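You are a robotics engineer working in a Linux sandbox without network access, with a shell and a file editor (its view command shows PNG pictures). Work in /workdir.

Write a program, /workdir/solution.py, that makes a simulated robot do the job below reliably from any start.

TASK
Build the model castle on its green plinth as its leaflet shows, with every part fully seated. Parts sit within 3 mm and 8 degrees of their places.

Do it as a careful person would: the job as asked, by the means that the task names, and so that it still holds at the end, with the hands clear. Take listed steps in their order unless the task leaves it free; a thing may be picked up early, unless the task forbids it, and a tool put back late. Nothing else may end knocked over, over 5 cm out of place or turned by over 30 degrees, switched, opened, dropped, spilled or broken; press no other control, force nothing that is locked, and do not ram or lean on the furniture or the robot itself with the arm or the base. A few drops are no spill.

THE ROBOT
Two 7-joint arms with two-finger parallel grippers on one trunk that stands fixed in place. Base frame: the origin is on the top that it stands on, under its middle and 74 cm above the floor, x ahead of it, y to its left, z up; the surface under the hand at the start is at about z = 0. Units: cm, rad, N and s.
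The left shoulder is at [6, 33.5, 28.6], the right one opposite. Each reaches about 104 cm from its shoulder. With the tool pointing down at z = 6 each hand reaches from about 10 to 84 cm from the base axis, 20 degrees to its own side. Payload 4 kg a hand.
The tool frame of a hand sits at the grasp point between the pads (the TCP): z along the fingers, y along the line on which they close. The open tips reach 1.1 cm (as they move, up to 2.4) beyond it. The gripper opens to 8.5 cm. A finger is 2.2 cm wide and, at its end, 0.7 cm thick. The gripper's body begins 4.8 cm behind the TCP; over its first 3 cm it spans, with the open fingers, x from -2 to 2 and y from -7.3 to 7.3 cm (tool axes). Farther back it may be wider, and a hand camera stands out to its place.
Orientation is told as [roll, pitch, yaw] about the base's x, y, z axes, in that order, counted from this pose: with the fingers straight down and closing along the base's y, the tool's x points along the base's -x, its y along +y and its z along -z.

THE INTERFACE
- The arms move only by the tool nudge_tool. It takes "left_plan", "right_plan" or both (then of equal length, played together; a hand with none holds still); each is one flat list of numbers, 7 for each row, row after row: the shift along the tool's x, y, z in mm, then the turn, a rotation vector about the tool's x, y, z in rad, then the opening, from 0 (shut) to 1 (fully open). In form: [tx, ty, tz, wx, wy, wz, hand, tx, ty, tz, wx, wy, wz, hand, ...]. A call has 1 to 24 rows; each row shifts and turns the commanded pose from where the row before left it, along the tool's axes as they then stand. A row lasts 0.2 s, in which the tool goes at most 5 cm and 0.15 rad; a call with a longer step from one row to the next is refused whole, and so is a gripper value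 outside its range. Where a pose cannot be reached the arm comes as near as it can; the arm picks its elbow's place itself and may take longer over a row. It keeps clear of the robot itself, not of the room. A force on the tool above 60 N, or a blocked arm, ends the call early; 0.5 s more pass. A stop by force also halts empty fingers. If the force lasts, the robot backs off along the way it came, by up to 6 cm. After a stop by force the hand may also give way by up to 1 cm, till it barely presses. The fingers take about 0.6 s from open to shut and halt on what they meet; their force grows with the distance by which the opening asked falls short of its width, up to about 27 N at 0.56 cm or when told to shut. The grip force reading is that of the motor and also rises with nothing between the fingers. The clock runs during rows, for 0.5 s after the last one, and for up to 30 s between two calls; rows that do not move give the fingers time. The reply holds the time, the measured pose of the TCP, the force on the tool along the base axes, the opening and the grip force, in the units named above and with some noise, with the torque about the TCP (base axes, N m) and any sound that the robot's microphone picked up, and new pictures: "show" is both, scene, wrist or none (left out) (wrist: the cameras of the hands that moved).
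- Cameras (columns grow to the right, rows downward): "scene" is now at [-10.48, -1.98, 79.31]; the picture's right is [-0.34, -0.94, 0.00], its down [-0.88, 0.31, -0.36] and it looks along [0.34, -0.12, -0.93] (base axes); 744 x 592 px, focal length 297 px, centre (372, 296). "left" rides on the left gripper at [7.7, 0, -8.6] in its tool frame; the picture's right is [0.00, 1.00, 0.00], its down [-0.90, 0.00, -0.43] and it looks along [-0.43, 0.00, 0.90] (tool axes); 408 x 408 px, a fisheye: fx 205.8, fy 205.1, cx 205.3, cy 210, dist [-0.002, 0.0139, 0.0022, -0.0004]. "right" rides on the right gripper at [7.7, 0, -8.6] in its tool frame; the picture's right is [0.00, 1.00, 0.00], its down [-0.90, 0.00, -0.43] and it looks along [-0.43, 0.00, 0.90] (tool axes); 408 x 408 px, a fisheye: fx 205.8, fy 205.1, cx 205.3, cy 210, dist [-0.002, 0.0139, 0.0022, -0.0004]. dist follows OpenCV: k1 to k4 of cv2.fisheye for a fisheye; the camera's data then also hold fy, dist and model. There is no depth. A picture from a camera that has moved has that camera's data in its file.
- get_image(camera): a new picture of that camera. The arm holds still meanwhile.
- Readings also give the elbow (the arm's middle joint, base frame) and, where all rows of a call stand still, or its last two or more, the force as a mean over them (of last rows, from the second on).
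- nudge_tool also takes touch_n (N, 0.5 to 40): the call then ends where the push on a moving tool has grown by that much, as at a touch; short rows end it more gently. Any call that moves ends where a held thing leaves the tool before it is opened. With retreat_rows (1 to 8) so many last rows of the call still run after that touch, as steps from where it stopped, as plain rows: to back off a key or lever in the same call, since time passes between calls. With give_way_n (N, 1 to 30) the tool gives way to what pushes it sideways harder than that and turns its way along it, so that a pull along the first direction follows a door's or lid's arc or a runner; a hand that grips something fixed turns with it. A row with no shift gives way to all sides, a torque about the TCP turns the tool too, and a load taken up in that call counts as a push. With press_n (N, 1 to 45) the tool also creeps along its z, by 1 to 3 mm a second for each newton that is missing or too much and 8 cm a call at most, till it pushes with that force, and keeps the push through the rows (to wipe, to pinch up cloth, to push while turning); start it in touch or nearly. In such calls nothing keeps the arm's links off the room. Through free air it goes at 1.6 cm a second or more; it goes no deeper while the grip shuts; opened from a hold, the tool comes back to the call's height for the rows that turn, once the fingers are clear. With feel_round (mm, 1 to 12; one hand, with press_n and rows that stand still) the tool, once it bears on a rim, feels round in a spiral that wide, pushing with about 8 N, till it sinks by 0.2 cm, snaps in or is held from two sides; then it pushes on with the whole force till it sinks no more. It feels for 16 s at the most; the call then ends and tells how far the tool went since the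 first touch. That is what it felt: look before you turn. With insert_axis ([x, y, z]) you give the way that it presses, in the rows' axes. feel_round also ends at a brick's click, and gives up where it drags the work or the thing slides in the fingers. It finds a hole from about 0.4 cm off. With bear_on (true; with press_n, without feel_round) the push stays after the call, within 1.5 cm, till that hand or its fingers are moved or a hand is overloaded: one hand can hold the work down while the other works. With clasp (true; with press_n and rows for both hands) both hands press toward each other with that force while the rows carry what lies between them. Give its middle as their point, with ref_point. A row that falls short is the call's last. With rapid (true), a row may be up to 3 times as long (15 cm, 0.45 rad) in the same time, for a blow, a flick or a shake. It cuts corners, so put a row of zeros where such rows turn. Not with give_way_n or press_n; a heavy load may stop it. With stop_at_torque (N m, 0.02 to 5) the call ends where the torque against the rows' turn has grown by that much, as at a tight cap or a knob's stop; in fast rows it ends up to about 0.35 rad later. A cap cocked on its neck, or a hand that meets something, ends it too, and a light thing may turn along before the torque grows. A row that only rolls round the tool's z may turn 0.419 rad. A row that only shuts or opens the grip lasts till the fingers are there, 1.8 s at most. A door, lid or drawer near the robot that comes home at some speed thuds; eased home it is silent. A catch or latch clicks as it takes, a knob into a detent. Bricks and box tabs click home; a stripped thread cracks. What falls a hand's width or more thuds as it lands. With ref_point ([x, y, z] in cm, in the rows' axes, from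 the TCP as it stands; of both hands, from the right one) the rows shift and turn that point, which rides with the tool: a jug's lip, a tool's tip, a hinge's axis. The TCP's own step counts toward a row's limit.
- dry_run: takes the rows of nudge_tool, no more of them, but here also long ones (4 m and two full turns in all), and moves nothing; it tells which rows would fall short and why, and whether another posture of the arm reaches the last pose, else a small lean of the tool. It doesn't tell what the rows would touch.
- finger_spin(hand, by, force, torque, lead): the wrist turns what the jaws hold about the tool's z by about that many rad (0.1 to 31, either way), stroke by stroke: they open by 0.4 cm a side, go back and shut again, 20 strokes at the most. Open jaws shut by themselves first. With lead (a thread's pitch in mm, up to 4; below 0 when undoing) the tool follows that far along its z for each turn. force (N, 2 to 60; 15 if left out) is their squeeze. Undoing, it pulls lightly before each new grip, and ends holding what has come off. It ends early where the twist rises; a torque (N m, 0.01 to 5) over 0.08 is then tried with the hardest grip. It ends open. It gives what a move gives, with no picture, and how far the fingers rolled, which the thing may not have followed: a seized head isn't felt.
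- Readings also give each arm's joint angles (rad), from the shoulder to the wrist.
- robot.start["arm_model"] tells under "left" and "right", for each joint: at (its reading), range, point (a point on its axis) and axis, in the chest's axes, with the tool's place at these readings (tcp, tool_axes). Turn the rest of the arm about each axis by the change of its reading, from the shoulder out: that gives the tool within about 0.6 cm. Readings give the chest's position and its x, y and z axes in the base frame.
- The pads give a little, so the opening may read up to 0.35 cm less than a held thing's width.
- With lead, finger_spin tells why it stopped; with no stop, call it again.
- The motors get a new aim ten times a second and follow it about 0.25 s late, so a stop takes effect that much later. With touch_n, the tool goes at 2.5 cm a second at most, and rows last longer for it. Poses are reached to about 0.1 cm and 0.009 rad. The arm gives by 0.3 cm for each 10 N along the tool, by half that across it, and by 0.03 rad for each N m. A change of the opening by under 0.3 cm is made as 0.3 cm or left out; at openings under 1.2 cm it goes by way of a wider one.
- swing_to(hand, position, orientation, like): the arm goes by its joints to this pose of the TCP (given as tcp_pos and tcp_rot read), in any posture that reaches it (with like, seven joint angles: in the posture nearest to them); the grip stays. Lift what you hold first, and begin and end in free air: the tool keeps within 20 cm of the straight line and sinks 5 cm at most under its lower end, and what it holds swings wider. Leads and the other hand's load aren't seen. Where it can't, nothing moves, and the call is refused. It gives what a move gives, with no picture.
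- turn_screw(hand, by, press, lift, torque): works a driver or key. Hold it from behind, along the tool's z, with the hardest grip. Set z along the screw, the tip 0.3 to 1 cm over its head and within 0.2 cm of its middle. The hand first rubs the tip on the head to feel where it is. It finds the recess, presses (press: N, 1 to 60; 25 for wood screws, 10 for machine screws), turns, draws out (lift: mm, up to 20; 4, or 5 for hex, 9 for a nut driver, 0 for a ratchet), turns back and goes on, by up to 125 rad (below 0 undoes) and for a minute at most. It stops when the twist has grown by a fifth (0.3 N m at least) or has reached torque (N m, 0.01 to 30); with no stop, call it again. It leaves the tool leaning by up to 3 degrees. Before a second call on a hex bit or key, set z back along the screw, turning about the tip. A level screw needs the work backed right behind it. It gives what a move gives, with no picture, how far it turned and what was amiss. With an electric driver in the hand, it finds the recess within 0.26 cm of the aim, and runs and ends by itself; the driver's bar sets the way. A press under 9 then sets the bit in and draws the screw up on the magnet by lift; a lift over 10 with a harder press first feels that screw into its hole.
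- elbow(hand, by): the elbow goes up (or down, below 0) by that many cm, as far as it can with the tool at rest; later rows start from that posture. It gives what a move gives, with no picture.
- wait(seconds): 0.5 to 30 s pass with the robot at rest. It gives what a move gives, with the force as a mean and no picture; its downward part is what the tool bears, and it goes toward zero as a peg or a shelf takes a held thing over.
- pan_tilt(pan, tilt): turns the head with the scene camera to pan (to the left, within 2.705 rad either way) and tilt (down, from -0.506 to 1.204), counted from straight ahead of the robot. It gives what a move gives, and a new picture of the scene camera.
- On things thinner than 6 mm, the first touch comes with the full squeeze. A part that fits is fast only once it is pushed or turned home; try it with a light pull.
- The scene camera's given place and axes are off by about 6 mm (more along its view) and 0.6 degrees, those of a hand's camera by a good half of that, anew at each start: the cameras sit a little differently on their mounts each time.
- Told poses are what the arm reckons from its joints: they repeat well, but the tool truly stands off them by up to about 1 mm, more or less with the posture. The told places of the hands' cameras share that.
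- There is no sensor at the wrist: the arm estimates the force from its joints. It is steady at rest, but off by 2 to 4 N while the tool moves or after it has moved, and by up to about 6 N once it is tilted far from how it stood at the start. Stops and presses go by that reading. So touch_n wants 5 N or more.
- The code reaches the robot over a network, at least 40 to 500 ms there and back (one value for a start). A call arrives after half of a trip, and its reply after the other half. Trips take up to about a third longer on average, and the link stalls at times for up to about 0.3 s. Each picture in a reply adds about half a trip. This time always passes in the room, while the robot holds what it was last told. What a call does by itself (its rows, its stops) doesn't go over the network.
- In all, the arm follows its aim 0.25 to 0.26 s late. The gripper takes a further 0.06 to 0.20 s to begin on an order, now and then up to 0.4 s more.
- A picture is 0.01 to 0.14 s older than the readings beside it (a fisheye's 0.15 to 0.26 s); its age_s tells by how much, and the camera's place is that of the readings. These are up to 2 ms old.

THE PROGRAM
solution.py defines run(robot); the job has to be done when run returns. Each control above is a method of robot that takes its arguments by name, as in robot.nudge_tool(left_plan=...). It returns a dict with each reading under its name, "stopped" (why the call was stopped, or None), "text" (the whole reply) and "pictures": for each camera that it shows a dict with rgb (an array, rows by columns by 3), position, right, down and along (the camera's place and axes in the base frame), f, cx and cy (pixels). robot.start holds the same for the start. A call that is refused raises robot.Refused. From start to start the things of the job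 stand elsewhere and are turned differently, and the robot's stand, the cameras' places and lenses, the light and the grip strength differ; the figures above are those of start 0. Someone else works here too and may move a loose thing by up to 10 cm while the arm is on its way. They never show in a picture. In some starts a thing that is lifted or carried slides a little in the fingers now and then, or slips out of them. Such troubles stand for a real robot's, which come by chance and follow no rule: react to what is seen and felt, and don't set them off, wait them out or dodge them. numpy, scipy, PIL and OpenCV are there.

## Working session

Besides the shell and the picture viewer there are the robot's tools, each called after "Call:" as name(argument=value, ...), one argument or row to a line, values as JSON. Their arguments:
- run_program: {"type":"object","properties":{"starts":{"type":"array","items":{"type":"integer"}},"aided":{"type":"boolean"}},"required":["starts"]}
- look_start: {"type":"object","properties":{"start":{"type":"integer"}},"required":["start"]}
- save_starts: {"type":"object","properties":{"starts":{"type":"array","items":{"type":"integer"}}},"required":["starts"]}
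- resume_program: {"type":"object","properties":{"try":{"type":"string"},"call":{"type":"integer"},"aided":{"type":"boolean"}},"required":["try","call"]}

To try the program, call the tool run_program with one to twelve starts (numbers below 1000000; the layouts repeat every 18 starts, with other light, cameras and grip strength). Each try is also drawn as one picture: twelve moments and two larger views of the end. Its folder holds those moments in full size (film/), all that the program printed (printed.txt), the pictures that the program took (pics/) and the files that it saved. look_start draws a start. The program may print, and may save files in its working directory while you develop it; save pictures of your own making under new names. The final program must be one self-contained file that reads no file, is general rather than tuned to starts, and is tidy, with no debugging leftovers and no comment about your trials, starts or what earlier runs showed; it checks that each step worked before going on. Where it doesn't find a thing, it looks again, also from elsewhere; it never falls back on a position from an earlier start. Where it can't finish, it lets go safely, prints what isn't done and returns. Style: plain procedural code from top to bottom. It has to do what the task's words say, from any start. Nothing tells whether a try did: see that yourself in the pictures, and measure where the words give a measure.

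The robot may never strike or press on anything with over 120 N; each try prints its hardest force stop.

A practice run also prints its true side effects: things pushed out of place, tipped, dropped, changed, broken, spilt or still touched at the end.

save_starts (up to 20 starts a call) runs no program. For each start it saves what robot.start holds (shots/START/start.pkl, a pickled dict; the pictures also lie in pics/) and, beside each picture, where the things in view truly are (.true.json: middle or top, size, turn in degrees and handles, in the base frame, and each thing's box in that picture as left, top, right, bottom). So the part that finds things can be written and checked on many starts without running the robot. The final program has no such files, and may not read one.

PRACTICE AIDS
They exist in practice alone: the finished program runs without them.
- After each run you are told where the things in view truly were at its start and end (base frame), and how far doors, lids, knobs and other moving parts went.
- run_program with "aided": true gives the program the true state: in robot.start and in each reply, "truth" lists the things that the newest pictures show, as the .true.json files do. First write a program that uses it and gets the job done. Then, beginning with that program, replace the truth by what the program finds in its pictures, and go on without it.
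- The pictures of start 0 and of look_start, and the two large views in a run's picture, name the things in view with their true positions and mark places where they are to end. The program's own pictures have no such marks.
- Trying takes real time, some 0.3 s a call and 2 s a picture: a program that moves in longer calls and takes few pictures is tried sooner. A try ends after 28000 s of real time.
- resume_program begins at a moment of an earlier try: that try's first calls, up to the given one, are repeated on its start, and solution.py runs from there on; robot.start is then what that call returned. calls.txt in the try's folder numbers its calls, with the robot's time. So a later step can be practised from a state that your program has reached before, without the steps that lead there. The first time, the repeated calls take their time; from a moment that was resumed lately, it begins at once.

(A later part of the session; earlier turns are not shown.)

```bash
cd /workdir && cat t19.py | head -40; cat src/10_shapes.py; ls runs/037_start52/ | tr '\n' ' ' | head -c 1500
```

```text
from rv import *
np.set_printoptions(precision=2,suppress=True,linewidth=200)
D.dbg=lambda *a,**k:None
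prepare()
def why(hand,goal,then=(),margin=1.5,sag=SAG):
    points=obstacles(hand); tree=cKDTree(points); now=posture_at(hand,joints_of(hand)); now.pose=S.command[hand]; out=[]
    for path in routes(hand,now.pose,goal):
        P=follow(hand,now.joints,[*path,*then])
        out.append('f' if not P else 'l' if not links_clear(P,tree,now) else 'p' if not path_clear(hand,[now.pose,*path],points,margin,sag) else 's' if swivel(P[-1])>.6 else 'OK')
    return ''.join(out)
if __name__=='__main__':
    load_state('runs/027_start45/state102.pkl')
    for h in HANDS: print(h,tool(h)[:3,3],tool(h)[:3,1],joints_of(h),swivel(posture_at(h,joints_of(h))),S.held[h] and S.held[h].name)
    hand='right' if S.held['right'] else 'left'; o=OTHER[hand]
    def lf(hand,eye,target):
        aim = turn(*swing(-UP, unit(target - eye))); goals = [aim @ pointing_down((0, 0, 0), roll) @ turn(y=CLEAR_VIEW) for roll in np.arange(12) * np.pi / 6]
        goals = [shift(*eye - apply(goal, S.camera_place[hand])) @ goal for goal in goals]
        points, boxes = obstacles(hand), hand_boxes(opening(hand)); tree = cKDTree(points); out=''
        for g in goals:
            out+='b' if min(box_gap(boxes, g, points), ground_gap(boxes, g)) <= 2.9 else 'r' if not reach(hand,g) else 'l' if not reach(hand,g,tree) else '['+why(hand,g)[:12]+']'
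        print((eye-target).round(),out)
    D.look_from=lf; S.held[hand].pose=tool(hand)@S.held[hand].in_hand; side_view(hand)
    load_state('runs/027_start46/state125.pkl'); part=S.held['right']
    skyline = max([PLINTH_TOP + 1] + [apply(p.pose, p.shape.skin)[:, 2].max() for p in S.built.values()])
    goal=seat_of(14)@inv(part.in_hand); print(joints_of('right'),goal[:3,3],goal[:3,0],why('right',shift(z=skyline+SAG+1.5-seat_of(14)[2,3])@goal,[goal,goal@shift(z=-5)],1.0))
# ---------------------------------------------------------------- shapes
# A shape is made of solids that are added or cut away in turn. Its origin is the middle of its
# underside. A solid is a square or round column, given by its levels: (z, length, width).

VOXEL = 0.1


def column(*levels, at=(0, 0), round=False, cut=False, pose=np.eye(4)):
    return Record(levels=np.array(levels, float), pose=shift(*at) @ pose, round=round, cut=cut)


def block(length, width, bottom, top, **options):
    return column((bottom, length, width), (top, length, width), **options)


def drum(*levels, **options):
    return column(*[(z, diameter, diameter) for z, diameter in levels], round=True, **options)


def merlons(places, length, width, bottom, rows=(0,), height=0.6):
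    return [block(length, width, bottom, bottom + height, at=(x, y)) for x in places for y in rows]


def inside(solids, points):
    result = np.zeros(points.shape[:-1], bool)
    for solid in solids:
        x, y, z = np.moveaxis(apply(inv(solid.pose), points), -1, 0)
        heights, lengths, widths = solid.levels.T
        u, v = 2 * x / np.interp(z, heights, lengths), 2 * y / np.interp(z, heights, widths)
        within = np.hypot(u, v) if solid.round else np.maximum(abs(u), abs(v))
        result[(within < 1) & (z > heights[0]) & (z < heights[-1])] = not solid.cut
    return result


def sharp_edges(solids, step):
    """Points along the real edges of a shape, with each edge's direction and its way out."""
    ends = []
    for solid in solids:
        if solid.round:
            angles = np.linspace(0, 2 * np.pi, max(8, int(np.pi * solid.levels[:, 1].max() / step)) + 1)
            outline = np.c_[np.cos(angles), np.sin(angles)] / (1 + np.cos(angles[1] / 2)) * 2
        else:
            outline = np.array([(1, 1), (-1, 1), (-1, -1), (1, -1), (1, 1)])
        rings = [apply(solid.pose, np.c_[outline * size / 2, np.full(len(outline), z)]) for z, *size in solid.levels]
        ends += [pair for ring in rings for pair in zip(ring, ring[1:])]
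        if not solid.round:
            ends += [pair for low, high in zip(rings, rings[1:]) for pair in zip(low[1:], high[1:])]
    points, along = [], []
    for a, b in ends:
        if norm(b - a) > 0.12:
            count = max(1, round(norm(b - a) / step))
            points += [a + (b - a) * (k + 0.5) / count for k in range(count)]
            along += [unit(b - a)] * count
    points, along = np.array(points), np.array(along)
    across = unit(np.cross(along, [0.31, 0.52, 0.8]))
    angles = np.linspace(0, 2 * np.pi, 24, endpoint=False)[:, None, None]
    probes = np.cos(angles) * across + np.sin(angles) * np.cross(along, across)
    filled = inside(solids, points + 0.08 * probes)
    share, out = filled.mean(0), -unit((probes * filled[..., None]).sum(0))
    real = (share > 0.05) & (share < 0.95) & (abs(share - 0.5) > 0.07)
    real[[pair[1] for pair in cKDTree(points).query_pairs(0.03)]] = False
    return points[real], along[real], out[real]


def round_sides(solids, step):
    """Heights on the round solids that stand on the shape's axis, with radius and its slope."""
    sides = []
    for solid in solids:
        if solid.round and not solid.cut and np.allclose(solid.pose, np.eye(4)):
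            for (z0, d0, _), (z1, d1, _) in zip(solid.levels, solid.levels[1:]):
                count = round((z1 - z0) / step)
                sides += [(z0 + (z1 - z0) * s, (d0 + (d1 - d0) * s) / 2, (d1 - d0) / (z1 - z0) / 2)
                          for s in (np.arange(count) + 0.5) / max(count, 1)]
    return np.array(sides).reshape(-1, 3)


def make_shape(solids, step=0.3, colour=None, **facts):
    """A shape with its voxels, its edges and points on its skin."""
    corners = np.vstack([apply(s.pose, [(length / 2 * x, width / 2 * y, z) for x in (-1, 1) for y in (-1, 1)])
                         for s in solids if not s.cut for z, length, width in s.levels])
    bounds = np.c_[corners.min(0), corners.max(0)]
    cells = np.stack(np.meshgrid(*[np.arange(a - VOXEL / 2, b + VOXEL, VOXEL) for a, b in bounds], indexing="ij"), -1)
    voxels = inside(solids, cells.astype(np.float32))
    surface = cells[voxels & ~ndimage.binary_erosion(voxels)]
    skin = surface[np.unique(np.round(surface / 0.4), axis=0, return_index=True)[1]]
    edges = sharp_edges(solids, step)
    return Record(solids=solids, bounds=bounds, middle=bounds.mean(1), voxels=voxels, edges=edges,
                  sides=round_sides(solids, step), skin=np.vstack([skin, edges[0]]), colour=colour, **facts)


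def wall(length, count):
    merlon = length / (2 * count - 1)
    return [block(length - 0.3, 1.2, 0, 0.6), block(length, 1.2, 0.6, 4.0),
            *merlons(np.linspace(merlon - length, length - merlon, count) / 2, merlon, 1.2, 4.0)]


def boss(bottom, **options):
    return drum((bottom, 3.1), (bottom + 0.65, 3.1), (bottom + 0.8, 2.8), **options)


ROUND = 24  # the turns that stand for a round part's symmetry
BOARD_MIDDLE, BOARD_SIZE, BOARD_TOP = np.array([0.0, 3.0]), np.array([76.0, 31.0]), 0.9
TABLE_SIZE = np.array([122.0, 84.0])
SHELF_FRONT, SHELF_UNDERSIDE = 20.5, 65.5  # a wall shelf hangs over the table behind the plinth
PLINTH_TOP, POCKET_DEPTH = 2.2, 0.6

PLINTH = make_shape([
    block(23, 15, -1.3, 0),
    block(16.88, 1.28, -0.6, 0, at=(0, 5.1), cut=True), block(4.08, 4.08, -0.6, 0, at=(0, 1.2), cut=True),
    block(11.08, 1.68, -0.6, 0, at=(0, -3.6), cut=True),
    *[block(1.28, 4.88, -0.6, 0, at=(x, 1.6), cut=True) for x in (-8, 8)],
    *[boss(0, at=(x, -3.6)) for x in (-8, 8)]], step=0.4)
PLINTH_CLAMPS = np.array([[(8.9, 11.1), (7.5, 8.4), (-0.7, -0.6)], [(11.5, 12.4), (4.9, 7.1), (-0.7, -0.6)]])

LEAFLET = make_shape([block(42, 0.1, 0, 30.2)], step=1.0)
LEAFLET_LEAN, LEAFLET_FOOT = 0.523, 0.42

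# The ways in which a part can rest, as turns from upright.
UPRIGHT, ON_FACE, ON_END, ON_HEAD = np.eye(4), turn(x=np.pi / 2), turn(y=np.pi / 2), turn(x=np.pi)
X, Y, Z = range(3)

# turns: how many times a part looks the same in a full turn; pinches: axes and widths to hold it by.
SHAPES = {
    "short wall": make_shape(
        wall(5.1, 4), colour="grey", turns=2,
        rests=(UPRIGHT, ON_FACE, ON_END, ON_HEAD), pinches=((Y, 1.2), (X, 5.1), (Z, 4.6))),
    "long wall": make_shape(
        wall(17.1, 10), colour="grey", turns=2, rests=(UPRIGHT, ON_FACE, ON_HEAD), pinches=((Y, 1.2), (Z, 4.6))),
    "keep": make_shape(
        [block(4, 4, 0, 7.4), column((7.4, 3, 3), (8.05, 3, 3), (8.2, 2.7, 2.7)),
         *[block(0.4, 0.1, 4.65, 6.15, cut=True, pose=turn(z=k * np.pi / 2) @ shift(y=1.95)) for k in range(4)]],
        colour="grey", turns=4, rests=(UPRIGHT, ON_FACE, ON_HEAD), pinches=((Y, 4.0),)),
    "gate": make_shape(
        [block(11, 1.6, 0, 6), *merlons((-5.17, -3.9, 3.9, 5.17), 0.66, 1.6, 6),
         block(3.3, 1.6, 0, 2.55, cut=True), block(4.3, 0.5, 0, 6, cut=True),
         drum((-0.8, 3.3), (0.8, 3.3), cut=True, pose=shift(z=2.55) @ turn(x=np.pi / 2))],
        colour="grey", turns=2, rests=(UPRIGHT, ON_FACE), pinches=((Y, 1.6), (Z, 6.6))),
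    "portcullis": make_shape(
        [block(4.2, 0.4, 0, 7.3), *[block(0.35, 0.4, 0, 0.5, at=(x, 0), cut=True) for x in np.arange(-2.5, 3) * 0.65]],
        colour="black", turns=2, rests=(UPRIGHT, ON_FACE, ON_END), pinches=((Y, 0.4), (X, 4.2))),
    "gatehouse top": make_shape(
        [block(6.2, 2.6, 0, 2.5), *merlons(np.linspace(-2.77, 2.77, 5), 0.66, 0.5, 2.5, rows=(-1.05, 1.05)),
         block(6.2, 1.7, 0, 0.8, cut=True), block(4.3, 0.5, 0.8, 2.2, cut=True)],
        colour="white", turns=2, rests=(UPRIGHT, ON_FACE, ON_END, ON_HEAD), pinches=((X, 6.2), (Y, 2.6), (Z, 3.1))),
    "tower foot": make_shape(
        [drum((0, 4.4), (3.6, 4.4)), boss(3.6), drum((0, 3.16), (3, 3.16), cut=True)],
        colour="grey", turns=ROUND, rests=(UPRIGHT, ON_FACE, ON_HEAD), pinches=((Y, 4.4),)),
    "turret": make_shape(
        [drum((0, 4.4), (2.8, 4.4), (3.2, 5), (3.6, 5)), boss(3.6), drum((0, 3.16), (3, 3.16), cut=True)],
        colour="white", turns=ROUND, rests=(UPRIGHT, ON_FACE, ON_HEAD), pinches=((Y, 5.0), (Y, 4.4))),
    "roof": make_shape(
        [drum((0, 4.8), (1, 4.8), (4.2, 0.1)), drum((0, 3.16), (0.9, 3.16), cut=True)],
        colour="blue", turns=ROUND, rests=(UPRIGHT, turn(x=2.2)), pinches=((Y, 4.8),)),
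    "battlement": make_shape(
        [block(4.6, 4.6, 0, 1.3), *merlons((-1.97, -0.66, 0.66, 1.97), 0.66, 0.66, 1.3, rows=(-1.97, 1.97)),
         *merlons((-1.97, 1.97), 0.66, 0.66, 1.3, rows=(-0.66, 0.66)), drum((1.3, 1.2), (2.7, 1.2)),
         drum((1.2, 0.6), (2.7, 0.6), cut=True), block(3.1, 3.1, 0, 0.8, cut=True)],
        colour="white", turns=4, rests=(UPRIGHT, ON_FACE, turn(x=2.75)), pinches=((Y, 4.6),)),
    "flag": make_shape(
        [drum((0, 0.5), (5.3, 0.5)),
         column((0.2, 1.4, 0.1), (2.15, 0.05, 0.1), pose=shift(z=4.3) @ turn(y=np.pi / 2))],
        step=0.2, colour="red", turns=1,
        rests=(UPRIGHT, ON_FACE, inv(ON_FACE)), pinches=((Y, 0.5), (X, 0.5), (Z, 5.3))),
}

# Parts that can't stand alone begin in holders.
HOLDERS = {"portcullis": make_shape([block(3.2, 1.6, 0, 1.3)]), "flag": make_shape([block(2.2, 2.2, 0, 1.5)])}

# The leaflet's steps in their order: the part, the earlier step that it goes on (None for the plinth),
# where its underside sits on that, and how far it slides into or over it.
STEPS = [
    ("short wall", None, shift(-8, 1.6, -0.6) @ turn(z=np.pi / 2), 0.6),
    ("short wall", None, shift(8, 1.6, -0.6) @ turn(z=np.pi / 2), 0.6),
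    ("long wall", None, shift(0, 5.1, -0.6), 0.6),
    ("keep", None, shift(0, 1.2, -0.6), 0.6),
    ("gate", None, shift(0, -3.6, -0.6), 0.6),
    ("portcullis", 4, shift(), 6.0),
    ("gatehouse top", 4, shift(z=5.2), 2.1),
    ("tower foot", None, shift(-8, -3.6, 0), 0.8),
    ("tower foot", None, shift(8, -3.6, 0), 0.8),
    ("turret", 7, shift(z=3.6), 0.8),
    ("turret", 8, shift(z=3.6), 0.8),
    ("roof", 9, shift(z=3.6), 0.8),
    ("roof", 10, shift(z=3.6), 0.8),
    ("battlement", 3, shift(z=7.4), 0.8),
    ("flag", 13, shift(z=1.2), 1.5),
]
calls.txt dbg.txt film film.png log.pkl ov pics printed.txt solution.py state1003.pkl state103.pkl state1075.pkl state1112.pkl state1202.pkl state1550.pkl state198.pkl state27.pkl state331.pkl state401.pkl state473.pkl state550.pkl state622.pkl state702.pkl state773.pkl state861.pkl state933.pkl 
```

```bash
cd /workdir && cat devrun.py
```

```text
"""dev harness: from devrun import run"""
import sys,os,time,pickle,traceback; sys.path.insert(0,'/workdir')
os.environ.setdefault('OMP_NUM_THREADS','1'); os.environ.setdefault('OPENBLAS_NUM_THREADS','1')
import build as _build, dev
import numpy as np
OPT=dict(cached=True,steps=None,overlay=True)
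_f=None; _t0=time.time(); _n=[0]
def _fmt(a):
    if isinstance(a,(float,np.floating)): return '%.2f'%a
    if isinstance(a,np.ndarray) and a.ndim==1: return '['+' '.join(('%.2f' if abs(a).max()>0.06 else '%.3f')%x for x in a)+']'
    if isinstance(a,(list,tuple)): return '('+' '.join(_fmt(x) for x in a)+')'
    return str(a)
LAST=[None]
def dbg(*a,show=None,quiet=False):
    global _f
    if quiet: LAST[0]=a[1]; return
    if _f is None: _f=open('dbg.txt','w')
    tag=''
    if show is not None and OPT['overlay']:
        os.makedirs('ov',exist_ok=True); _n[0]+=1; v,things=show; tag=' <ov%d>'%_n[0]
        pickle.dump(({k:x for k,x in vars(v).items() if k!='smooth'},[(next((n for n,q in SHAPES.items() if q is sh),'plinth'),p) for sh,p in things],dict(S.mount),S.plinth,dict(S.wood),
            [(p.name,p.pose) for p in S.parts],S.robot.truth,{h:(tool(h),opening(h)) for h in HANDS}),open('ov/%d.pkl'%_n[0],'wb'))
    _f.write('%4d %4.0f | '%(S.robot.n,time.time()-_t0)+' '.join(_fmt(x) for x in a)[:400]+tag+'\n'); _f.flush()
_build.load(globals())
exec(open('/workdir/devinit.py').read())
def wrap(a,p=2*np.pi): return (a+p/2)%p-p/2
def truth_of(part,pose):
    c=apply(pose,part.shape.middle)
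    T=[t for t in S.robot.truth if TRUE.get(t['name'])==part.name]
    return min(T,key=lambda t:norm(t['centre']-c)) if T else None
def truth_error(part,pose=None,step=None):
    pose=seat_of(step) if step is not None else part.pose if pose is None else pose
    t=truth_of(part,pose)
    if t is None: return 'T?'
    e=apply(pose,part.shape.middle)-t['centre']
    yaw=np.degrees(np.arctan2(pose[1,0],pose[0,0])); tilt=np.degrees(np.arccos(np.clip(pose[2,2],-1,1)))
    return 'T%s yaw%+.0f tilt %.0f/%s'%('['+' '.join('%.2f'%x for x in e)+']',wrap(yaw-t['yaw'],360/min(part.shape.turns,4)) if part.shape.turns<5 else 0,tilt,t['tilt'])
_real_run,_survey,_find_parts=run,survey,find_parts
def _load(s):
    V,st=pickle.load(open('/workdir/cache/survey%d.pkl'%(s%18),'rb'))
    for k in ('plinth','mount','wood','leaflet'): setattr(S,k,st[k])
    for v in V: v.smooth=cv2.GaussianBlur(np.float32(v.rgb),(0,0),.6)
    S.table=S.plinth; S.leaflet=find_leaflet(V)
    return V
def survey():
    s=START
    if OPT['cached'] and 36<=s<54 and os.path.exists('/workdir/cache/survey%d.pkl'%(s%18)):
        V=_load(s); park('left'); park('right'); return V
    V=_survey()
    if 36<=s<54:
        W=[Record(**{k:x for k,x in vars(v).items() if k!='smooth'}) for v in V]
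        pickle.dump((W,{k:getattr(S,k) for k in ('plinth','mount','wood','leaflet')}),open('/workdir/cache/survey%d.pkl'%(s%18),'wb'))
    return V
def run(robot):
    global START
    START=int(os.getcwd().split('start')[-1])
    try: _real_run(dev.Log(robot))
    except Exception:
        dbg('CRASH',traceback.format_exc()[-380:]); print(traceback.format_exc()[-250:]); dump_state('crash.pkl')
    print('built',len(S.built),'calls',S.robot.n,'real',round(time.time()-_t0))
def dump_state(name):
    def strip(p): return {k:x for k,x in vars(p).items() if k not in('shape','views')}
    idx=lambda q: next((i for i,p in enumerate(S.parts) if p is q),None)
    st={k:x for k,x in vars(S).items() if k not in('robot','parts','holders','held','built','reading')}
    pickle.dump((st,{k:x for k,x in S.reading.items() if k!='pictures'},[strip(p) for p in S.parts],[(next(n for n,q in HOLDERS.items() if q is h.shape),h.pose) for h in S.holders],
        {h:idx(p) for h,p in S.held.items()},{k:idx(p) for k,p in S.built.items()}),open(name,'wb'))
def load_state(name):
    st,S.reading,parts,holders,held,built=pickle.load(open(name,'rb')); vars(S).update(st)
    S.parts=[Record(**{'misses':0,'by_its_edge':False,**p},shape=SHAPES[p['name']],views=[]) for p in parts]; S.holders=[Record(shape=HOLDERS[n],pose=p) for n,p in holders]
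    S.held={h:None if i is None else S.parts[i] for h,i in held.items()}; S.built={k:S.parts[i] for k,i in built.items()}
def _trouble_init(self,*a):
    Exception.__init__(self,*a)
    if isinstance(getattr(S,'robot',None),dev.Log): dbg('TROUBLE',*a); TROUBLES.append(a[0]); dump_state('state%d.pkl'%S.robot.n)
Trouble.__init__=_trouble_init
def prepare():
    c='/workdir/cache/grips.pkl'; import hashlib,inspect as I
    key=hashlib.md5((open('/workdir/src/10_shapes.py').read()+open('/workdir/src/60_planning.py').read().split('def symmetries')[0]+open('/workdir/src/40_arm.py').read().split('def tip_reach')[1].split('def box_points')[0]).encode()).hexdigest()
    try: k,G=pickle.load(open(c,'rb')); assert k==key
    except Exception:
        G={n:_grips(sh) for n,sh in SHAPES.items()}; pickle.dump((key,G),open(c+str(os.getpid()),'wb')); os.replace(c+str(os.getpid()),c)
    for n,sh in SHAPES.items(): sh.grips=G[n]
_grips=grips
def grips(shape):
    if not hasattr(shape,'grips'): prepare()
    return shape.grips
# ---- scenarios (scen.json): a subset of steps, then trials with an injected slide or drop
import json
PEND=[None]
_build_all,_steps_left,_close_on,_travel=build,steps_left,close_on,travel
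SUBSET=[None]
def steps_left(): return [s for s in _steps_left() if SUBSET[0] is None or s in SUBSET[0]]
def close_on(hand,part,grip,to_ground=False):
    t=PEND[0]
    if not(t and 'slide' in t and STEPS[t['step']][0]==part.name): return _close_on(hand,part,grip,to_ground)
    PEND[0]=None; x,z,a=t['slide']; sl=shift(x=x,z=z)@turn(y=a)
    _close_on(hand,part,Record(**{**vars(grip),'pose':grip.pose@inv(sl)}))
    part.in_hand=part.as_taken=inv(sl)@part.as_taken; part.grip=grip; dbg('INJECT slide',x,z,a)
def travel(hand,goal,then=(),margin=1.5):
    t=PEND[0]; part=S.held[hand]
    if not(t and 'drop' in t and part and STEPS[t['step']][0]==part.name): return _travel(hand,goal,then,margin)
    PEND[0]=None
    if 'via' in t: _travel(hand,shift(*on_table(*t['via'],0)[:2]-S.command[hand][:2,3],max(0,goal[2,3]-S.command[hand][2,3]))@S.command[hand])
    path=find_route(hand,goal,then,margin,tidy=False); k=max(1,int(len(path)*t['drop']))
    if k>1: play(hand,path[:k-1])
    dbg('INJECT drop',tool(hand)[:3,3]-S.plinth[:3,3])
    w=opening(hand); S.held[hand]=None; play(hand,path[k-1:k+1],w+.6); S.held[hand]=part
    set_fingers(hand,0); order('wait',seconds=1)
FORCE=[0]; _take=take
def take(part,pick):
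    if FORCE[0] and (PEND[0] is None or 'drop' not in PEND[0]):
        FORCE[0]-=1; dbg('INJECT drag',truth_of(part,part.pose)['centre']); return drag(part,steps_left()[0])
    return _take(part,pick)
def verdict(step):
    if step not in S.built: return 'NOT BUILT'
    S.robot.get_image(camera='scene'); return truth_error(S.built[step],None,step)
def build():
    sc=json.load(open('/workdir/scen.json')).get(str(START)) if os.path.exists('/workdir/scen.json') else None
    if not sc: return _build_all()
    bad=set(); global work_on
    def limited(step,real=work_on):
        if len(TROUBLES)>=4 and len(set(TROUBLES[-4:]))==1: raise GiveUp
        real(step)
    work_on=limited
    for t in sc['trials']:
        if STEPS[t['step']][1] in bad: bad.add(t['step']); continue
        if t['step'] in S.built: unbuild(t['step'])
        SUBSET[0]=[s for s in sc['steps'] if s<=t['step'] and s not in bad]; n=S.robot.n; PEND[0]=TRIAL[0]=t; FORCE[0]=t.get('drag',0); TROUBLES.clear()
        try: _build_all()
        except GiveUp: pass
        dbg('TRIAL',t,S.robot.n-n,verdict(t['step']))
        if t['step'] not in S.built:
            bad.add(t['step']); clear_away()
class GiveUp(Exception): pass
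TROUBLES=[]
_check_castle=check_castle
def check_castle(hand,steps):
    if SUBSET[0] is not None and sys._getframe(1).f_code.co_name=='work_on' and SUBSET[0][-1]!=14 and not S.disturbed: return
    _check_castle(hand,steps)
_insert,_grips_for=insert,grips_for; TRIAL=[None]
def insert(hand,part,step,spin):
    t=PEND[0]
    if t and 'twist' in t and t['step']==step: PEND[0]=None; spin=spin@turn(z=t['twist']); dbg('INJECT twist')
    return _insert(hand,part,step,spin)
def grips_for(part):
    G=_grips_for(part); t=TRIAL[0]
    if t and t.get('ends') and part.name=='flag' and part.pose[2,2]<.5: return [g for g in G if g.width>5]
    return G
_close_on2=close_on
def close_on(hand,part,grip,to_ground=False):
    _close_on2(hand,part,grip,to_ground)
    if TRIAL[0] and part.name=='flag' and grip.width>5: TRIAL[0]=None
```

```bash
cd /workdir && cp -r src src_bak12 && grep -n -i "flag\|DRAG\|dragged" runs/037_start52/dbg.txt | tail -40 | cut -c1-200; cat t46.py
```

```text
655:1268 2886 | DRAG right [35.04 -12.49 3.54] 0.80 [2.24 -5.56 0.00]
656:1272 2918 | dragged [2.22 -5.27 -0.00] (0.20 5.00 6.30) None
667:1295 2965 | search 1 ((flag 0.91 [34.06 -12.38 1.38] T[-0.14 0.02 -0.02] yaw+1 tilt 98/98))
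670:1306 2999 | recheck flag 0.91 0.97 0.64 [0.03 0.04 0.06] T[-0.14 0.02 -0.02] yaw+1 tilt 98/98
671:1306 3000 | inspected flag 3 0.93 0.60 [0.003 0.027 -0.007] T[-0.14 0.04 -0.03] yaw+1 tilt 97/98
672:1306 3016 | DRAG right [35.03 -12.51 3.55] 0.80 [2.23 -5.57 0.00]
674:1312 3048 | dragged [2.03 -5.37 0.01] (-2.50 4.20 5.50) None
685:1335 3089 | search 1 ((flag 0.92 [34.06 -12.34 1.32] T[-0.14 0.06 -0.08] yaw+1 tilt 97/98))
689:1346 3118 | recheck flag 0.92 0.92 0.61 [-0.023 0.016 0.043] T[-0.14 0.06 -0.08] yaw+1 tilt 97/98
690:1346 3119 | inspected flag 3 0.94 0.61 [-0.029 0.009 0.007] T[-0.17 0.07 -0.07] yaw+1 tilt 97/98
691:1346 3131 | DRAG right [35.00 -12.48 3.51] 0.80 [3.64 -4.77 0.00]
694:1354 3165 | dragged [3.55 -4.47 0.01] (-3.00 4.60 6.90) None
706:1379 3215 | search 1 ((flag 0.89 [34.05 -12.35 1.39] T[-0.15 0.05 -0.01] yaw-0 tilt 96/98))
708:1388 3234 | recheck flag 0.89 0.95 0.66 [-0.011 -0.022 0.035] T[-0.15 0.05 -0.01] yaw-0 tilt 96/98
709:1388 3236 | inspected flag 3 0.93 0.63 [-0.012 -0.018 -0.010] T[-0.17 0.03 -0.02] yaw+0 tilt 98/98
710:1388 3243 | DRAG right [35.03 -12.54 3.53] 0.80 [2.43 -3.17 0.00]
713:1395 3274 | dragged [2.12 -3.07 -0.01] (-4.20 2.80 6.00) None
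725:1420 3321 | search 1 ((flag 0.88 [34.06 -12.33 1.41] T[-0.14 0.07 0.01] yaw-0 tilt 98/98))
726:1427 3339 | recheck flag 0.88 0.95 0.65 [0.01 -0.08 0.03] T[-0.14 0.07 0.01] yaw-0 tilt 98/98
727:1427 3341 | inspected flag 3 0.89 0.59 [0.003 -0.031 -0.042] T[-0.13 0.03 -0.03] yaw+0 tilt 98/98
728:1427 3354 | DRAG left [35.06 -12.53 3.52] 0.80 [2.28 -5.55 0.00]
730:1434 3389 | dragged [2.02 -5.45 0.01] (0.80 4.50 8.00) None
741:1460 3448 | search 1 ((flag 0.90 [34.09 -12.35 1.36] T[-0.11 0.05 -0.04] yaw+1 tilt 99/98))
744:1470 3477 | recheck flag 0.90 0.98 0.65 [-0.012 -0.051 0.030] T[-0.11 0.05 -0.04] yaw+1 tilt 99/98
745:1470 3480 | inspected flag 3 0.94 0.61 [-0.014 -0.010 -0.059] T[-0.13 0.04 -0.09] yaw+2 tilt 98/98
746:1470 3516 | DRAG right [35.07 -14.85 3.47] 0.80 [3.74 -4.69 0.00]
747:1474 3558 | dragged [3.57 -4.27 -0.01] (-4.90 5.00 8.90) None
759:1499 3606 | search 1 ((flag 0.91 [34.07 -12.42 1.33] T[-0.13 0.08 -0.07] yaw+0 tilt 97/98))
763:1510 3636 | recheck flag 0.91 0.93 0.62 [-0.01 0.02 0.09] T[-0.13 0.08 -0.07] yaw+0 tilt 97/98
764:1510 3638 | inspected flag 3 0.92 0.61 [-0.009 0.013 0.016] T[-0.14 0.09 -0.06] yaw+1 tilt 98/98
765:1510 3682 | DRAG right [35.06 -14.91 3.51] 0.80 [4.77 -3.64 0.00]
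768:1518 3726 | dragged [4.26 -3.25 0.01] (-5.50 3.20 8.50) None
778:1541 3777 | search 1 ((flag 0.86 [34.06 -12.41 1.40] T[-0.14 0.09 0.00] yaw+1 tilt 96/98))
780:1550 3801 | recheck flag 0.86 0.86 0.59 [0.011 0.001 -0.044] T[-0.14 0.09 0.00] yaw+1 tilt 96/98
781:1550 3803 | inspected flag 3 0.72 0.56 [-0.06 0.13 -0.36] T[-0.20 0.22 -0.36] yaw+4 tilt 97/98
782:1550 3808 | TROUBLE the flag can't be reached
785:1559 3837 | recheck flag 0.72 0.95 0.63 [0.09 -0.08 0.25] T[-0.20 0.22 -0.36] yaw+4 tilt 97/98
786:1559 3838 | inspected flag 3 0.88 0.59 [0.08 -0.10 0.24] T[-0.12 0.12 -0.12] yaw+2 tilt 98/98
787:1559 3877 | DRAG right [35.09 -14.88 3.45] 0.80 [3.75 -4.68 0.00]
789:1565 3921 | dragged [3.50 -4.36 0.00] (-4.90 6.10 8.50) None
from rp import *
name=sys.argv[1]; step=[s[0] for s in STEPS].index(name); lay=int(sys.argv[2]); setup(lay); build_to(step); S.told=set()
part=[p for p in loose_parts() if p.name==name][0]; rng=np.random.default_rng(lay); out=Counter(); t=time.time()
others=[p for p in S.parts if p is not part]
pts=cKDTree(np.vstack([apply(p.pose,p.shape.skin) for p in others]+[apply(S.plinth,PLINTH.skin)]))
n=0
while n<int(sys.argv[3]):
    u,v=rng.uniform(-17,17),rng.uniform(-13,13); rest=part.shape.rests[rng.integers(1,len(part.shape.rests))]
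    spot=apply(S.plinth,(u,v,0))*(1,1,0); yaw=rng.uniform(0,6.28)
    pose=shift(*spot+UP*ground(spot))@resting(part.shape,rest,yaw); sk=apply(pose,part.shape.skin)
    if np.ptp(ground(sk))>0: continue
    hi=sk[sk[:,2]>ground(spot)+.2]
    if pts.query(hi)[0].min()<.15: continue
    part.pose=settled(part.shape,pose); n+=1; S.dead_ends=[]
    gap=(abs(apply(inv(S.plinth),sk)[:,:2])-PLINTH.bounds[:2,1]).max(1).min()
    P=plan_pick(part,step); r=LAST[0]+(' tight' if P.margin<.2 else '') if P else 'drag' if plan_drag(part,step) else 'NONE'
    where='on' if gap<0 else 'near' if gap<1.2 else 'off'; out[where,r]+=1
    if not P: print('  u %.1f v %.1f yaw %.0f gap %.1f'%(u,v,np.degrees(yaw),gap),r,flush=True)
print(name,sorted(out.items()),'%.0fs'%(time.time()-t))
```

```bash
cd /workdir && sed -n 1,260p src/40_arm.py
```

```text
# ---------------------------------------------------------------- the arms and what they must miss

FULL_OPENING = 8.5
ARM_RADIUS = 5.0
JOINT_MARGIN = 0.08
SAG = 2.5  # how far a carried part may slide down in the fingers
CORNERS = np.array(list(product((0, 1), repeat=3)))
BOX_EDGES = np.array([p for p in product(np.linspace(0, 1, 8), repeat=3) if sum(c in (0, 1) for c in p) >= 2])
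HAND_POINTS = np.array([(9, 0, -12), (9, 0, -8), (0, 6, -6), (0, -6, -6), (0, 4, 1), (0, -4, 1)])
HOME_JOINTS = np.array([0.55, 0.15, 0.0, 1.85, 0.0, 1.14, 0.0])  # elbow up, tool down, roll in mid-range
PARKED_JOINTS = np.array([0.0, -0.25, 0.0, 1.2, 0.0, 1.7, 0.0])  # high over the other arm's way


def arm_pose(hand, joints):
    """The tool's pose, and a point and the axis of each joint."""
    model, pose = S.arm_model[hand], shift(*S.chest)
    points, axes = [], []
    for axis, point, at, angle in zip(model["axis"], model["point"], model["at"], joints):
        points.append(pose[:3, :3] @ point + pose[:3, 3])
        axes.append(pose[:3, :3] @ axis)
        step = turn(*axis * (angle - at))
        step[:3, 3] = point - step[:3, :3] @ point
        pose = pose @ step
    return pose @ frame(*model["tool_axes"], model["tcp"]), np.array(points), np.array(axes)


def follow(hand, joints, path):
    """The postures in which the arm follows a path of tool poses; None where it cannot."""
    low, high = S.arm_model[hand]["range"].T
    low, high = np.minimum(low + JOINT_MARGIN, joints - 0.01), np.maximum(high - JOINT_MARGIN, joints + 0.01)
    low[[3, 5]] = np.minimum(0.25, joints[[3, 5]] - 0.01)  # elbow and wrist never straighten
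    high[2] = min(high[2], max(1.8, abs(joints[2]) + 0.2))  # nor does the upper arm wind up
    low[2] = -high[2]
    postures = []
    for goal in path:
        for _ in range(6):
            pose, points, axes = arm_pose(hand, joints)
            spin = cv2.Rodrigues(goal[:3, :3] @ pose[:3, :3].T)[0].ravel()
            error = np.r_[(goal[:3, 3] - pose[:3, 3]) / 30, spin]
            if norm(error) < 0.004:
                break
            rates = np.vstack([np.cross(axes, pose[:3, 3] - points).T / 30, axes.T])
            joints = joints + rates.T @ np.linalg.solve(rates @ rates.T + 1e-3 * np.eye(6), error)
        if norm(error) > 0.01 or (joints < low).any() or (joints > high).any():
            return None
        postures.append(Record(joints=joints, pose=goal, points=points))
    return postures


def tip_reach(width):
    """How far the finger tips stand beyond the TCP at an opening."""
    return np.sqrt(5.715 ** 2 - (width / 2 - 0.49) ** 2) - 3.25


def hand_boxes(width, wider=None):
    """The hand as boxes (x, y and z ranges, tool frame), the fingers' eight first; these sweep from width to wider."""
    wider = wider or width
    near, far, tip, short = width / 2, wider / 2, tip_reach(width), tip_reach(wider)
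    finger = [[(-1.1, 1.1), (near, far + 0.7), (short - 3.75, tip)],
              [(-0.8, 0.8), (near + 0.7, far + 1.35), (short - 3.75, tip - 0.55)],
              [(-1.5, 1.5), (near + 0.1, far + 3.1), (-4.8, tip - 3.95)],
              [(-1.0, 1.0), (near + 1.0, min(far + 5.0, 7.3)), (-4.8, tip - 5.7)]]
    mirrored = [[x, (-y[1], -y[0]), z] for x, y, z in finger]
    body = [[(-2.0, 2.0), (-6.2 - far / 4, 6.2 + far / 4), (-9.3, -4.8)],
            [(-3.8, 3.8), (-4.0, 4.0), (-20.0, -7.5)],
            [(3.8, 10.0), (-2.2, 2.2), (-13.5, -7.5)],  # the camera
            [(3.8, 7.4), (-4.7, 4.7), (-16.4, -13.8)],  # the housing behind it
            [(-5.5, -3.8), (-1.8, 1.8), (-12.2, -8.1)]]  # the box across from it
    return np.array(finger + mirrored + body)


def box_points(boxes, step):
    """Points on the faces of boxes."""
    points = []
    for box in boxes:
        grid = np.stack(np.meshgrid(*[np.linspace(a, b, int((b - a) / step) + 2) for a, b in box]), -1)
        grid = grid.reshape(-1, 3)
        points.append(grid[((grid == box[:, 0]) | (grid == box[:, 1])).any(1)])
    return np.vstack(points)


def box_gap(boxes, pose, points):
    """The least distance from the points to boxes that ride with a pose; below 0 inside."""
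    local = apply(inv(pose), points)
    local = local[((local > boxes[:, :, 0].min(0) - 3) & (local < boxes[:, :, 1].max(0) + 3)).all(1)]
    if not len(local):
        return 3.0
    out = np.maximum(boxes[:, None, :, 0] - local, local - boxes[:, None, :, 1])
    return (norm(np.maximum(out, 0)) + np.minimum(out.max(2), 0)).min()


def ground(points, inset=0.0):
    """The height of the table, the board or the plinth under points, with their edges drawn in by inset."""
    local = apply(inv(S.plinth), points)[..., :2]
    on_plinth = (abs(local) < PLINTH.bounds[:2, 1] - inset).all(-1)
    on_board = (abs(local - BOARD_MIDDLE) < BOARD_SIZE / 2 - inset).all(-1)
    return np.select([on_plinth, on_board], [PLINTH_TOP, BOARD_TOP])


def ground_gap(boxes, pose):
    """How far boxes that ride with a pose stay above the table and the board."""
    points = apply(pose, (boxes[:, None, :, 0] + BOX_EDGES * np.diff(boxes)[:, None, :, 0]).reshape(-1, 3))
    return (points[:, 2] - ground(points)).min()


def link_balls(points, pose):
    """Middles of the balls that stand for upper arm, forearm and wrist."""
    ends = [points[1], points[3], points[5], apply(pose, [0, 0, -19])]
    return np.vstack([np.linspace(a, b, n)[1:] for a, b, n in zip(ends, ends[1:], (12, 9, 4))])


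def arm_points(hand, posture=None, bare=False):
    """Points on an arm, its hand and what that holds."""
    if posture is None:
        posture = Record(pose=tool(hand), points=arm_pose(hand, joints_of(hand))[1])
    around = unit(np.vstack([CORNERS - 0.5, np.eye(3), -np.eye(3)])) * ARM_RADIUS
    links = (link_balls(posture.points, posture.pose)[:, None] + around).reshape(-1, 3)
    points = [links, apply(posture.pose, box_points(hand_boxes(opening(hand)), 0.7))]
    if S.held[hand] and not bare:
        points.append(apply(posture.pose @ S.held[hand].in_hand, S.held[hand].shape.skin))
    return np.vstack(points)


def robot_points():
    """Points on the trunk and on the columns under the shoulders."""
    angles = np.linspace(0, 2 * np.pi, 30, endpoint=False)
    ring = np.c_[np.cos(angles), np.sin(angles), 0 * angles]
    points = [ring * (4.8 if z < 20 else 5.9) + (6, y, z) for y in (-33, 33) for z in np.arange(0, 35, 1.0)]
    points += [ring * 4.6 + (0, 0, z) for z in np.arange(0, 6, 1.0)]
    points += [ring * 2.2 + (-z / 6, 0, z) for z in np.arange(6, 80, 2.0)]
    return np.vstack(points + [box_points(np.array([[(-12, 8.5), (-2.6, 2.6), (5, 10.5)]]), 1.0)])


def room_points(without=()):
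    """Points on everything that stands on the table."""
    without = (*without, *S.held.values())
    things = [p for p in S.parts + S.holders if p.pose is not None and not any(p is q for q in without)]
    clamps = [box_points(PLINTH_CLAMPS, 0.6) * (x, y, 1) for x, y in product((1, -1), repeat=2)]
    plinth = apply(S.plinth, np.vstack([PLINTH.skin[PLINTH.skin[:, 2] > -0.5], *clamps]))
    leaflet = apply(S.leaflet, LEAFLET.skin)
    stand = [leaflet[abs(LEAFLET.skin[:, 0]) > 20.7] * (1, 1, share) for share in np.arange(0, 1, 0.1)]
    return np.vstack([S.robot_points, plinth, leaflet, *stand, *[apply(p.pose, p.shape.skin) for p in things]])


def wall_gaps(points):
    """How far points stay from the shelf, the walls at the table's right and far edges and the unseen room behind."""
    u, v, _ = np.moveaxis(apply(inv(S.table), points), -1, 0)
    shelf = np.hypot(np.maximum(SHELF_FRONT - v, 0), np.maximum(SHELF_UNDERSIDE - points[..., 2], 0))
    stud = np.interp(v, (-26, -16), (0, 2))  # the right wall's frame stands out beside the table
    return np.min([TABLE_SIZE[0] / 2 - stud - u, TABLE_SIZE[1] / 2 - v, shelf, points[..., 0] + 25], 0)


def links_gaps(postures, tree):
    """How much room an arm has in each of its postures."""
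    balls = np.array([link_balls(p.points, p.pose) for p in postures])
    own_shoulder = norm(balls - postures[0].points[1]) < 13
    things = np.where(own_shoulder, np.inf, tree.query(balls, distance_upper_bound=2 * ARM_RADIUS)[0])
    to_other = balls - postures[0].points[1] * (1, -1, 1)  # the robot keeps an arm well away from the other's shoulder
    to_other[..., 2] = to_other[..., 2].clip(0)
    return np.min([things, norm(to_other) - 7.5, wall_gaps(balls) - 1, balls[..., 2] - 2], 0).min(1) - ARM_RADIUS


def links_clear(postures, tree, start=None):
    """Whether an arm keeps a margin in its postures, or at least gains room where it starts with too little."""
    gaps = links_gaps([start or postures[0], *postures], tree)
    need = np.minimum(np.maximum.accumulate(gaps) - 0.1, 0.5) if start else 0.5
    return (gaps > need).all()


def path_clear(hand, poses, points, margin, sag):
    """Whether a hand and its load, even if that sags, keep a margin; at first no more than they begin with."""
    boxes, load = hand_boxes(opening(hand)), S.held[hand]

    def gap(pose):
        bodies = [(boxes, pose)]
        if load:
            bodies += [(load.shape.bounds[None], shift(z=-drop) @ pose @ load.in_hand) for drop in {0, sag}]
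        to_walls = wall_gaps(apply(pose, HAND_POINTS)).min() - 2
        return min(to_walls, *[min(box_gap(*body, points), ground_gap(*body)) for body in bodies])

    start = min(gap(poses[0]), margin) - 0.05
    for k, (a, b) in enumerate(zip(poses, poses[1:])):
        need = start if k < 2 else margin
        if any(gap(pose) < need for pose in line(a, b, least=2)):
            return False
    return True


# ---------------------------------------------------------------- moving

def line(start, goal, extra_turns=0, step=4.0, least=1):
    """Poses along a straight move; the roll about the tool's z may go the long way round."""
    lean = swing(start[:3, 2], goal[:3, 2])
    rest = inv(turn(*lean) @ start) @ goal
    roll = np.arctan2(rest[1, 0], rest[0, 0]) + 2 * np.pi * extra_turns
    way = goal[:3, 3] - start[:3, 3]
    count = max(least, int(np.ceil(max(norm(way) / step, np.hypot(norm(lean), roll) / 0.135))))
    return [shift(*way * s) @ turned(start, lean * s) @ turn(z=roll * s) for s in np.arange(1, count + 1) / count]


def upright(pose, position):
    """The tool set straight down at a position, with the roll that it has in a pose."""
    return shift(*position - pose[:3, 3]) @ turned(pose, swing(pose[:3, 2], -UP))


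def retreats(hand, start):
    """Poses to which a hand can back out of a tight spot."""
    return [start @ shift(z=-9), shift(x=-12) @ start, shift(y=SIDE[hand] * 12) @ start]


def routes(hand, start, goal):
    """Ways from one pose in free air to another, the plain ones first; a load is kept low where there is room."""
    a, b, hub = start[:3, 3], goal[:3, 3], home(hand).pose[:3, 3]

    def lifted(pose, height):
        return shift(z=max(height - pose[2, 3], 0)) @ pose

    def rising_late(height, share):
        short = shift(*(a - b)[:2] * share) @ goal
        return [lifted(start, height)], [shift(z=height - b[2]) @ short, short]

    plans = [([], [])]
    if S.held[hand]:
        low = [rising_late(z, share) for z in (a[2], a[2] + 4) if z < b[2] - 2 for share in (0.3, 0.55, 0.8)]
        plans = low[:2] + plans + low[2:] + [([lifted(start, a[2] + 4)], [lifted(goal, a[2] + 4)])]
    plans += [([lifted(start, z)], [lifted(goal, z)]) for z in (20, 27, 35)]
    plans += [([upright(start, hub)], [upright(goal, hub)])]
    plans += [([lifted(start, z), upright(start, hub)], [upright(goal, hub), lifted(goal, z)]) for z in (20, 35)]
    plans += [([back], []) for back in retreats(hand, start)]
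    for before, after in plans:
        stops = [start, *before, *after, goal]
        for extra in (0, 1, -1):
            path = []
            for k, (p, q) in enumerate(zip(stops, stops[1:])):
                if not np.allclose(p, q) or k == len(before):
                    path += line(p, q, extra if k == len(before) else 0)
            yield path


def posture_at(hand, joints):
    pose, points, _ = arm_pose(hand, joints)
    return Record(joints=joints, pose=pose, points=points)


def swivel(posture):
    """How far an arm's elbow has drifted round the line from shoulder to wrist, from straight up."""
    shoulder, elbow, wrist = posture.points[1::2]
    return norm(swing(*unit(np.cross(wrist - shoulder, [UP, elbow - shoulder]))))


def home(hand):
    return posture_at(hand, HOME_JOINTS)


def reach(hand, goal, tree=None, then=()):
    """The posture in which an arm that sets out from home has its tool at the goal and can go on, or None."""
    start = home(hand)
    for extra in (0, 1, -1):
        way = line(start.pose, goal, extra)[::-3][::-1]
        postures = follow(hand, start.joints, [*way, *then])
```

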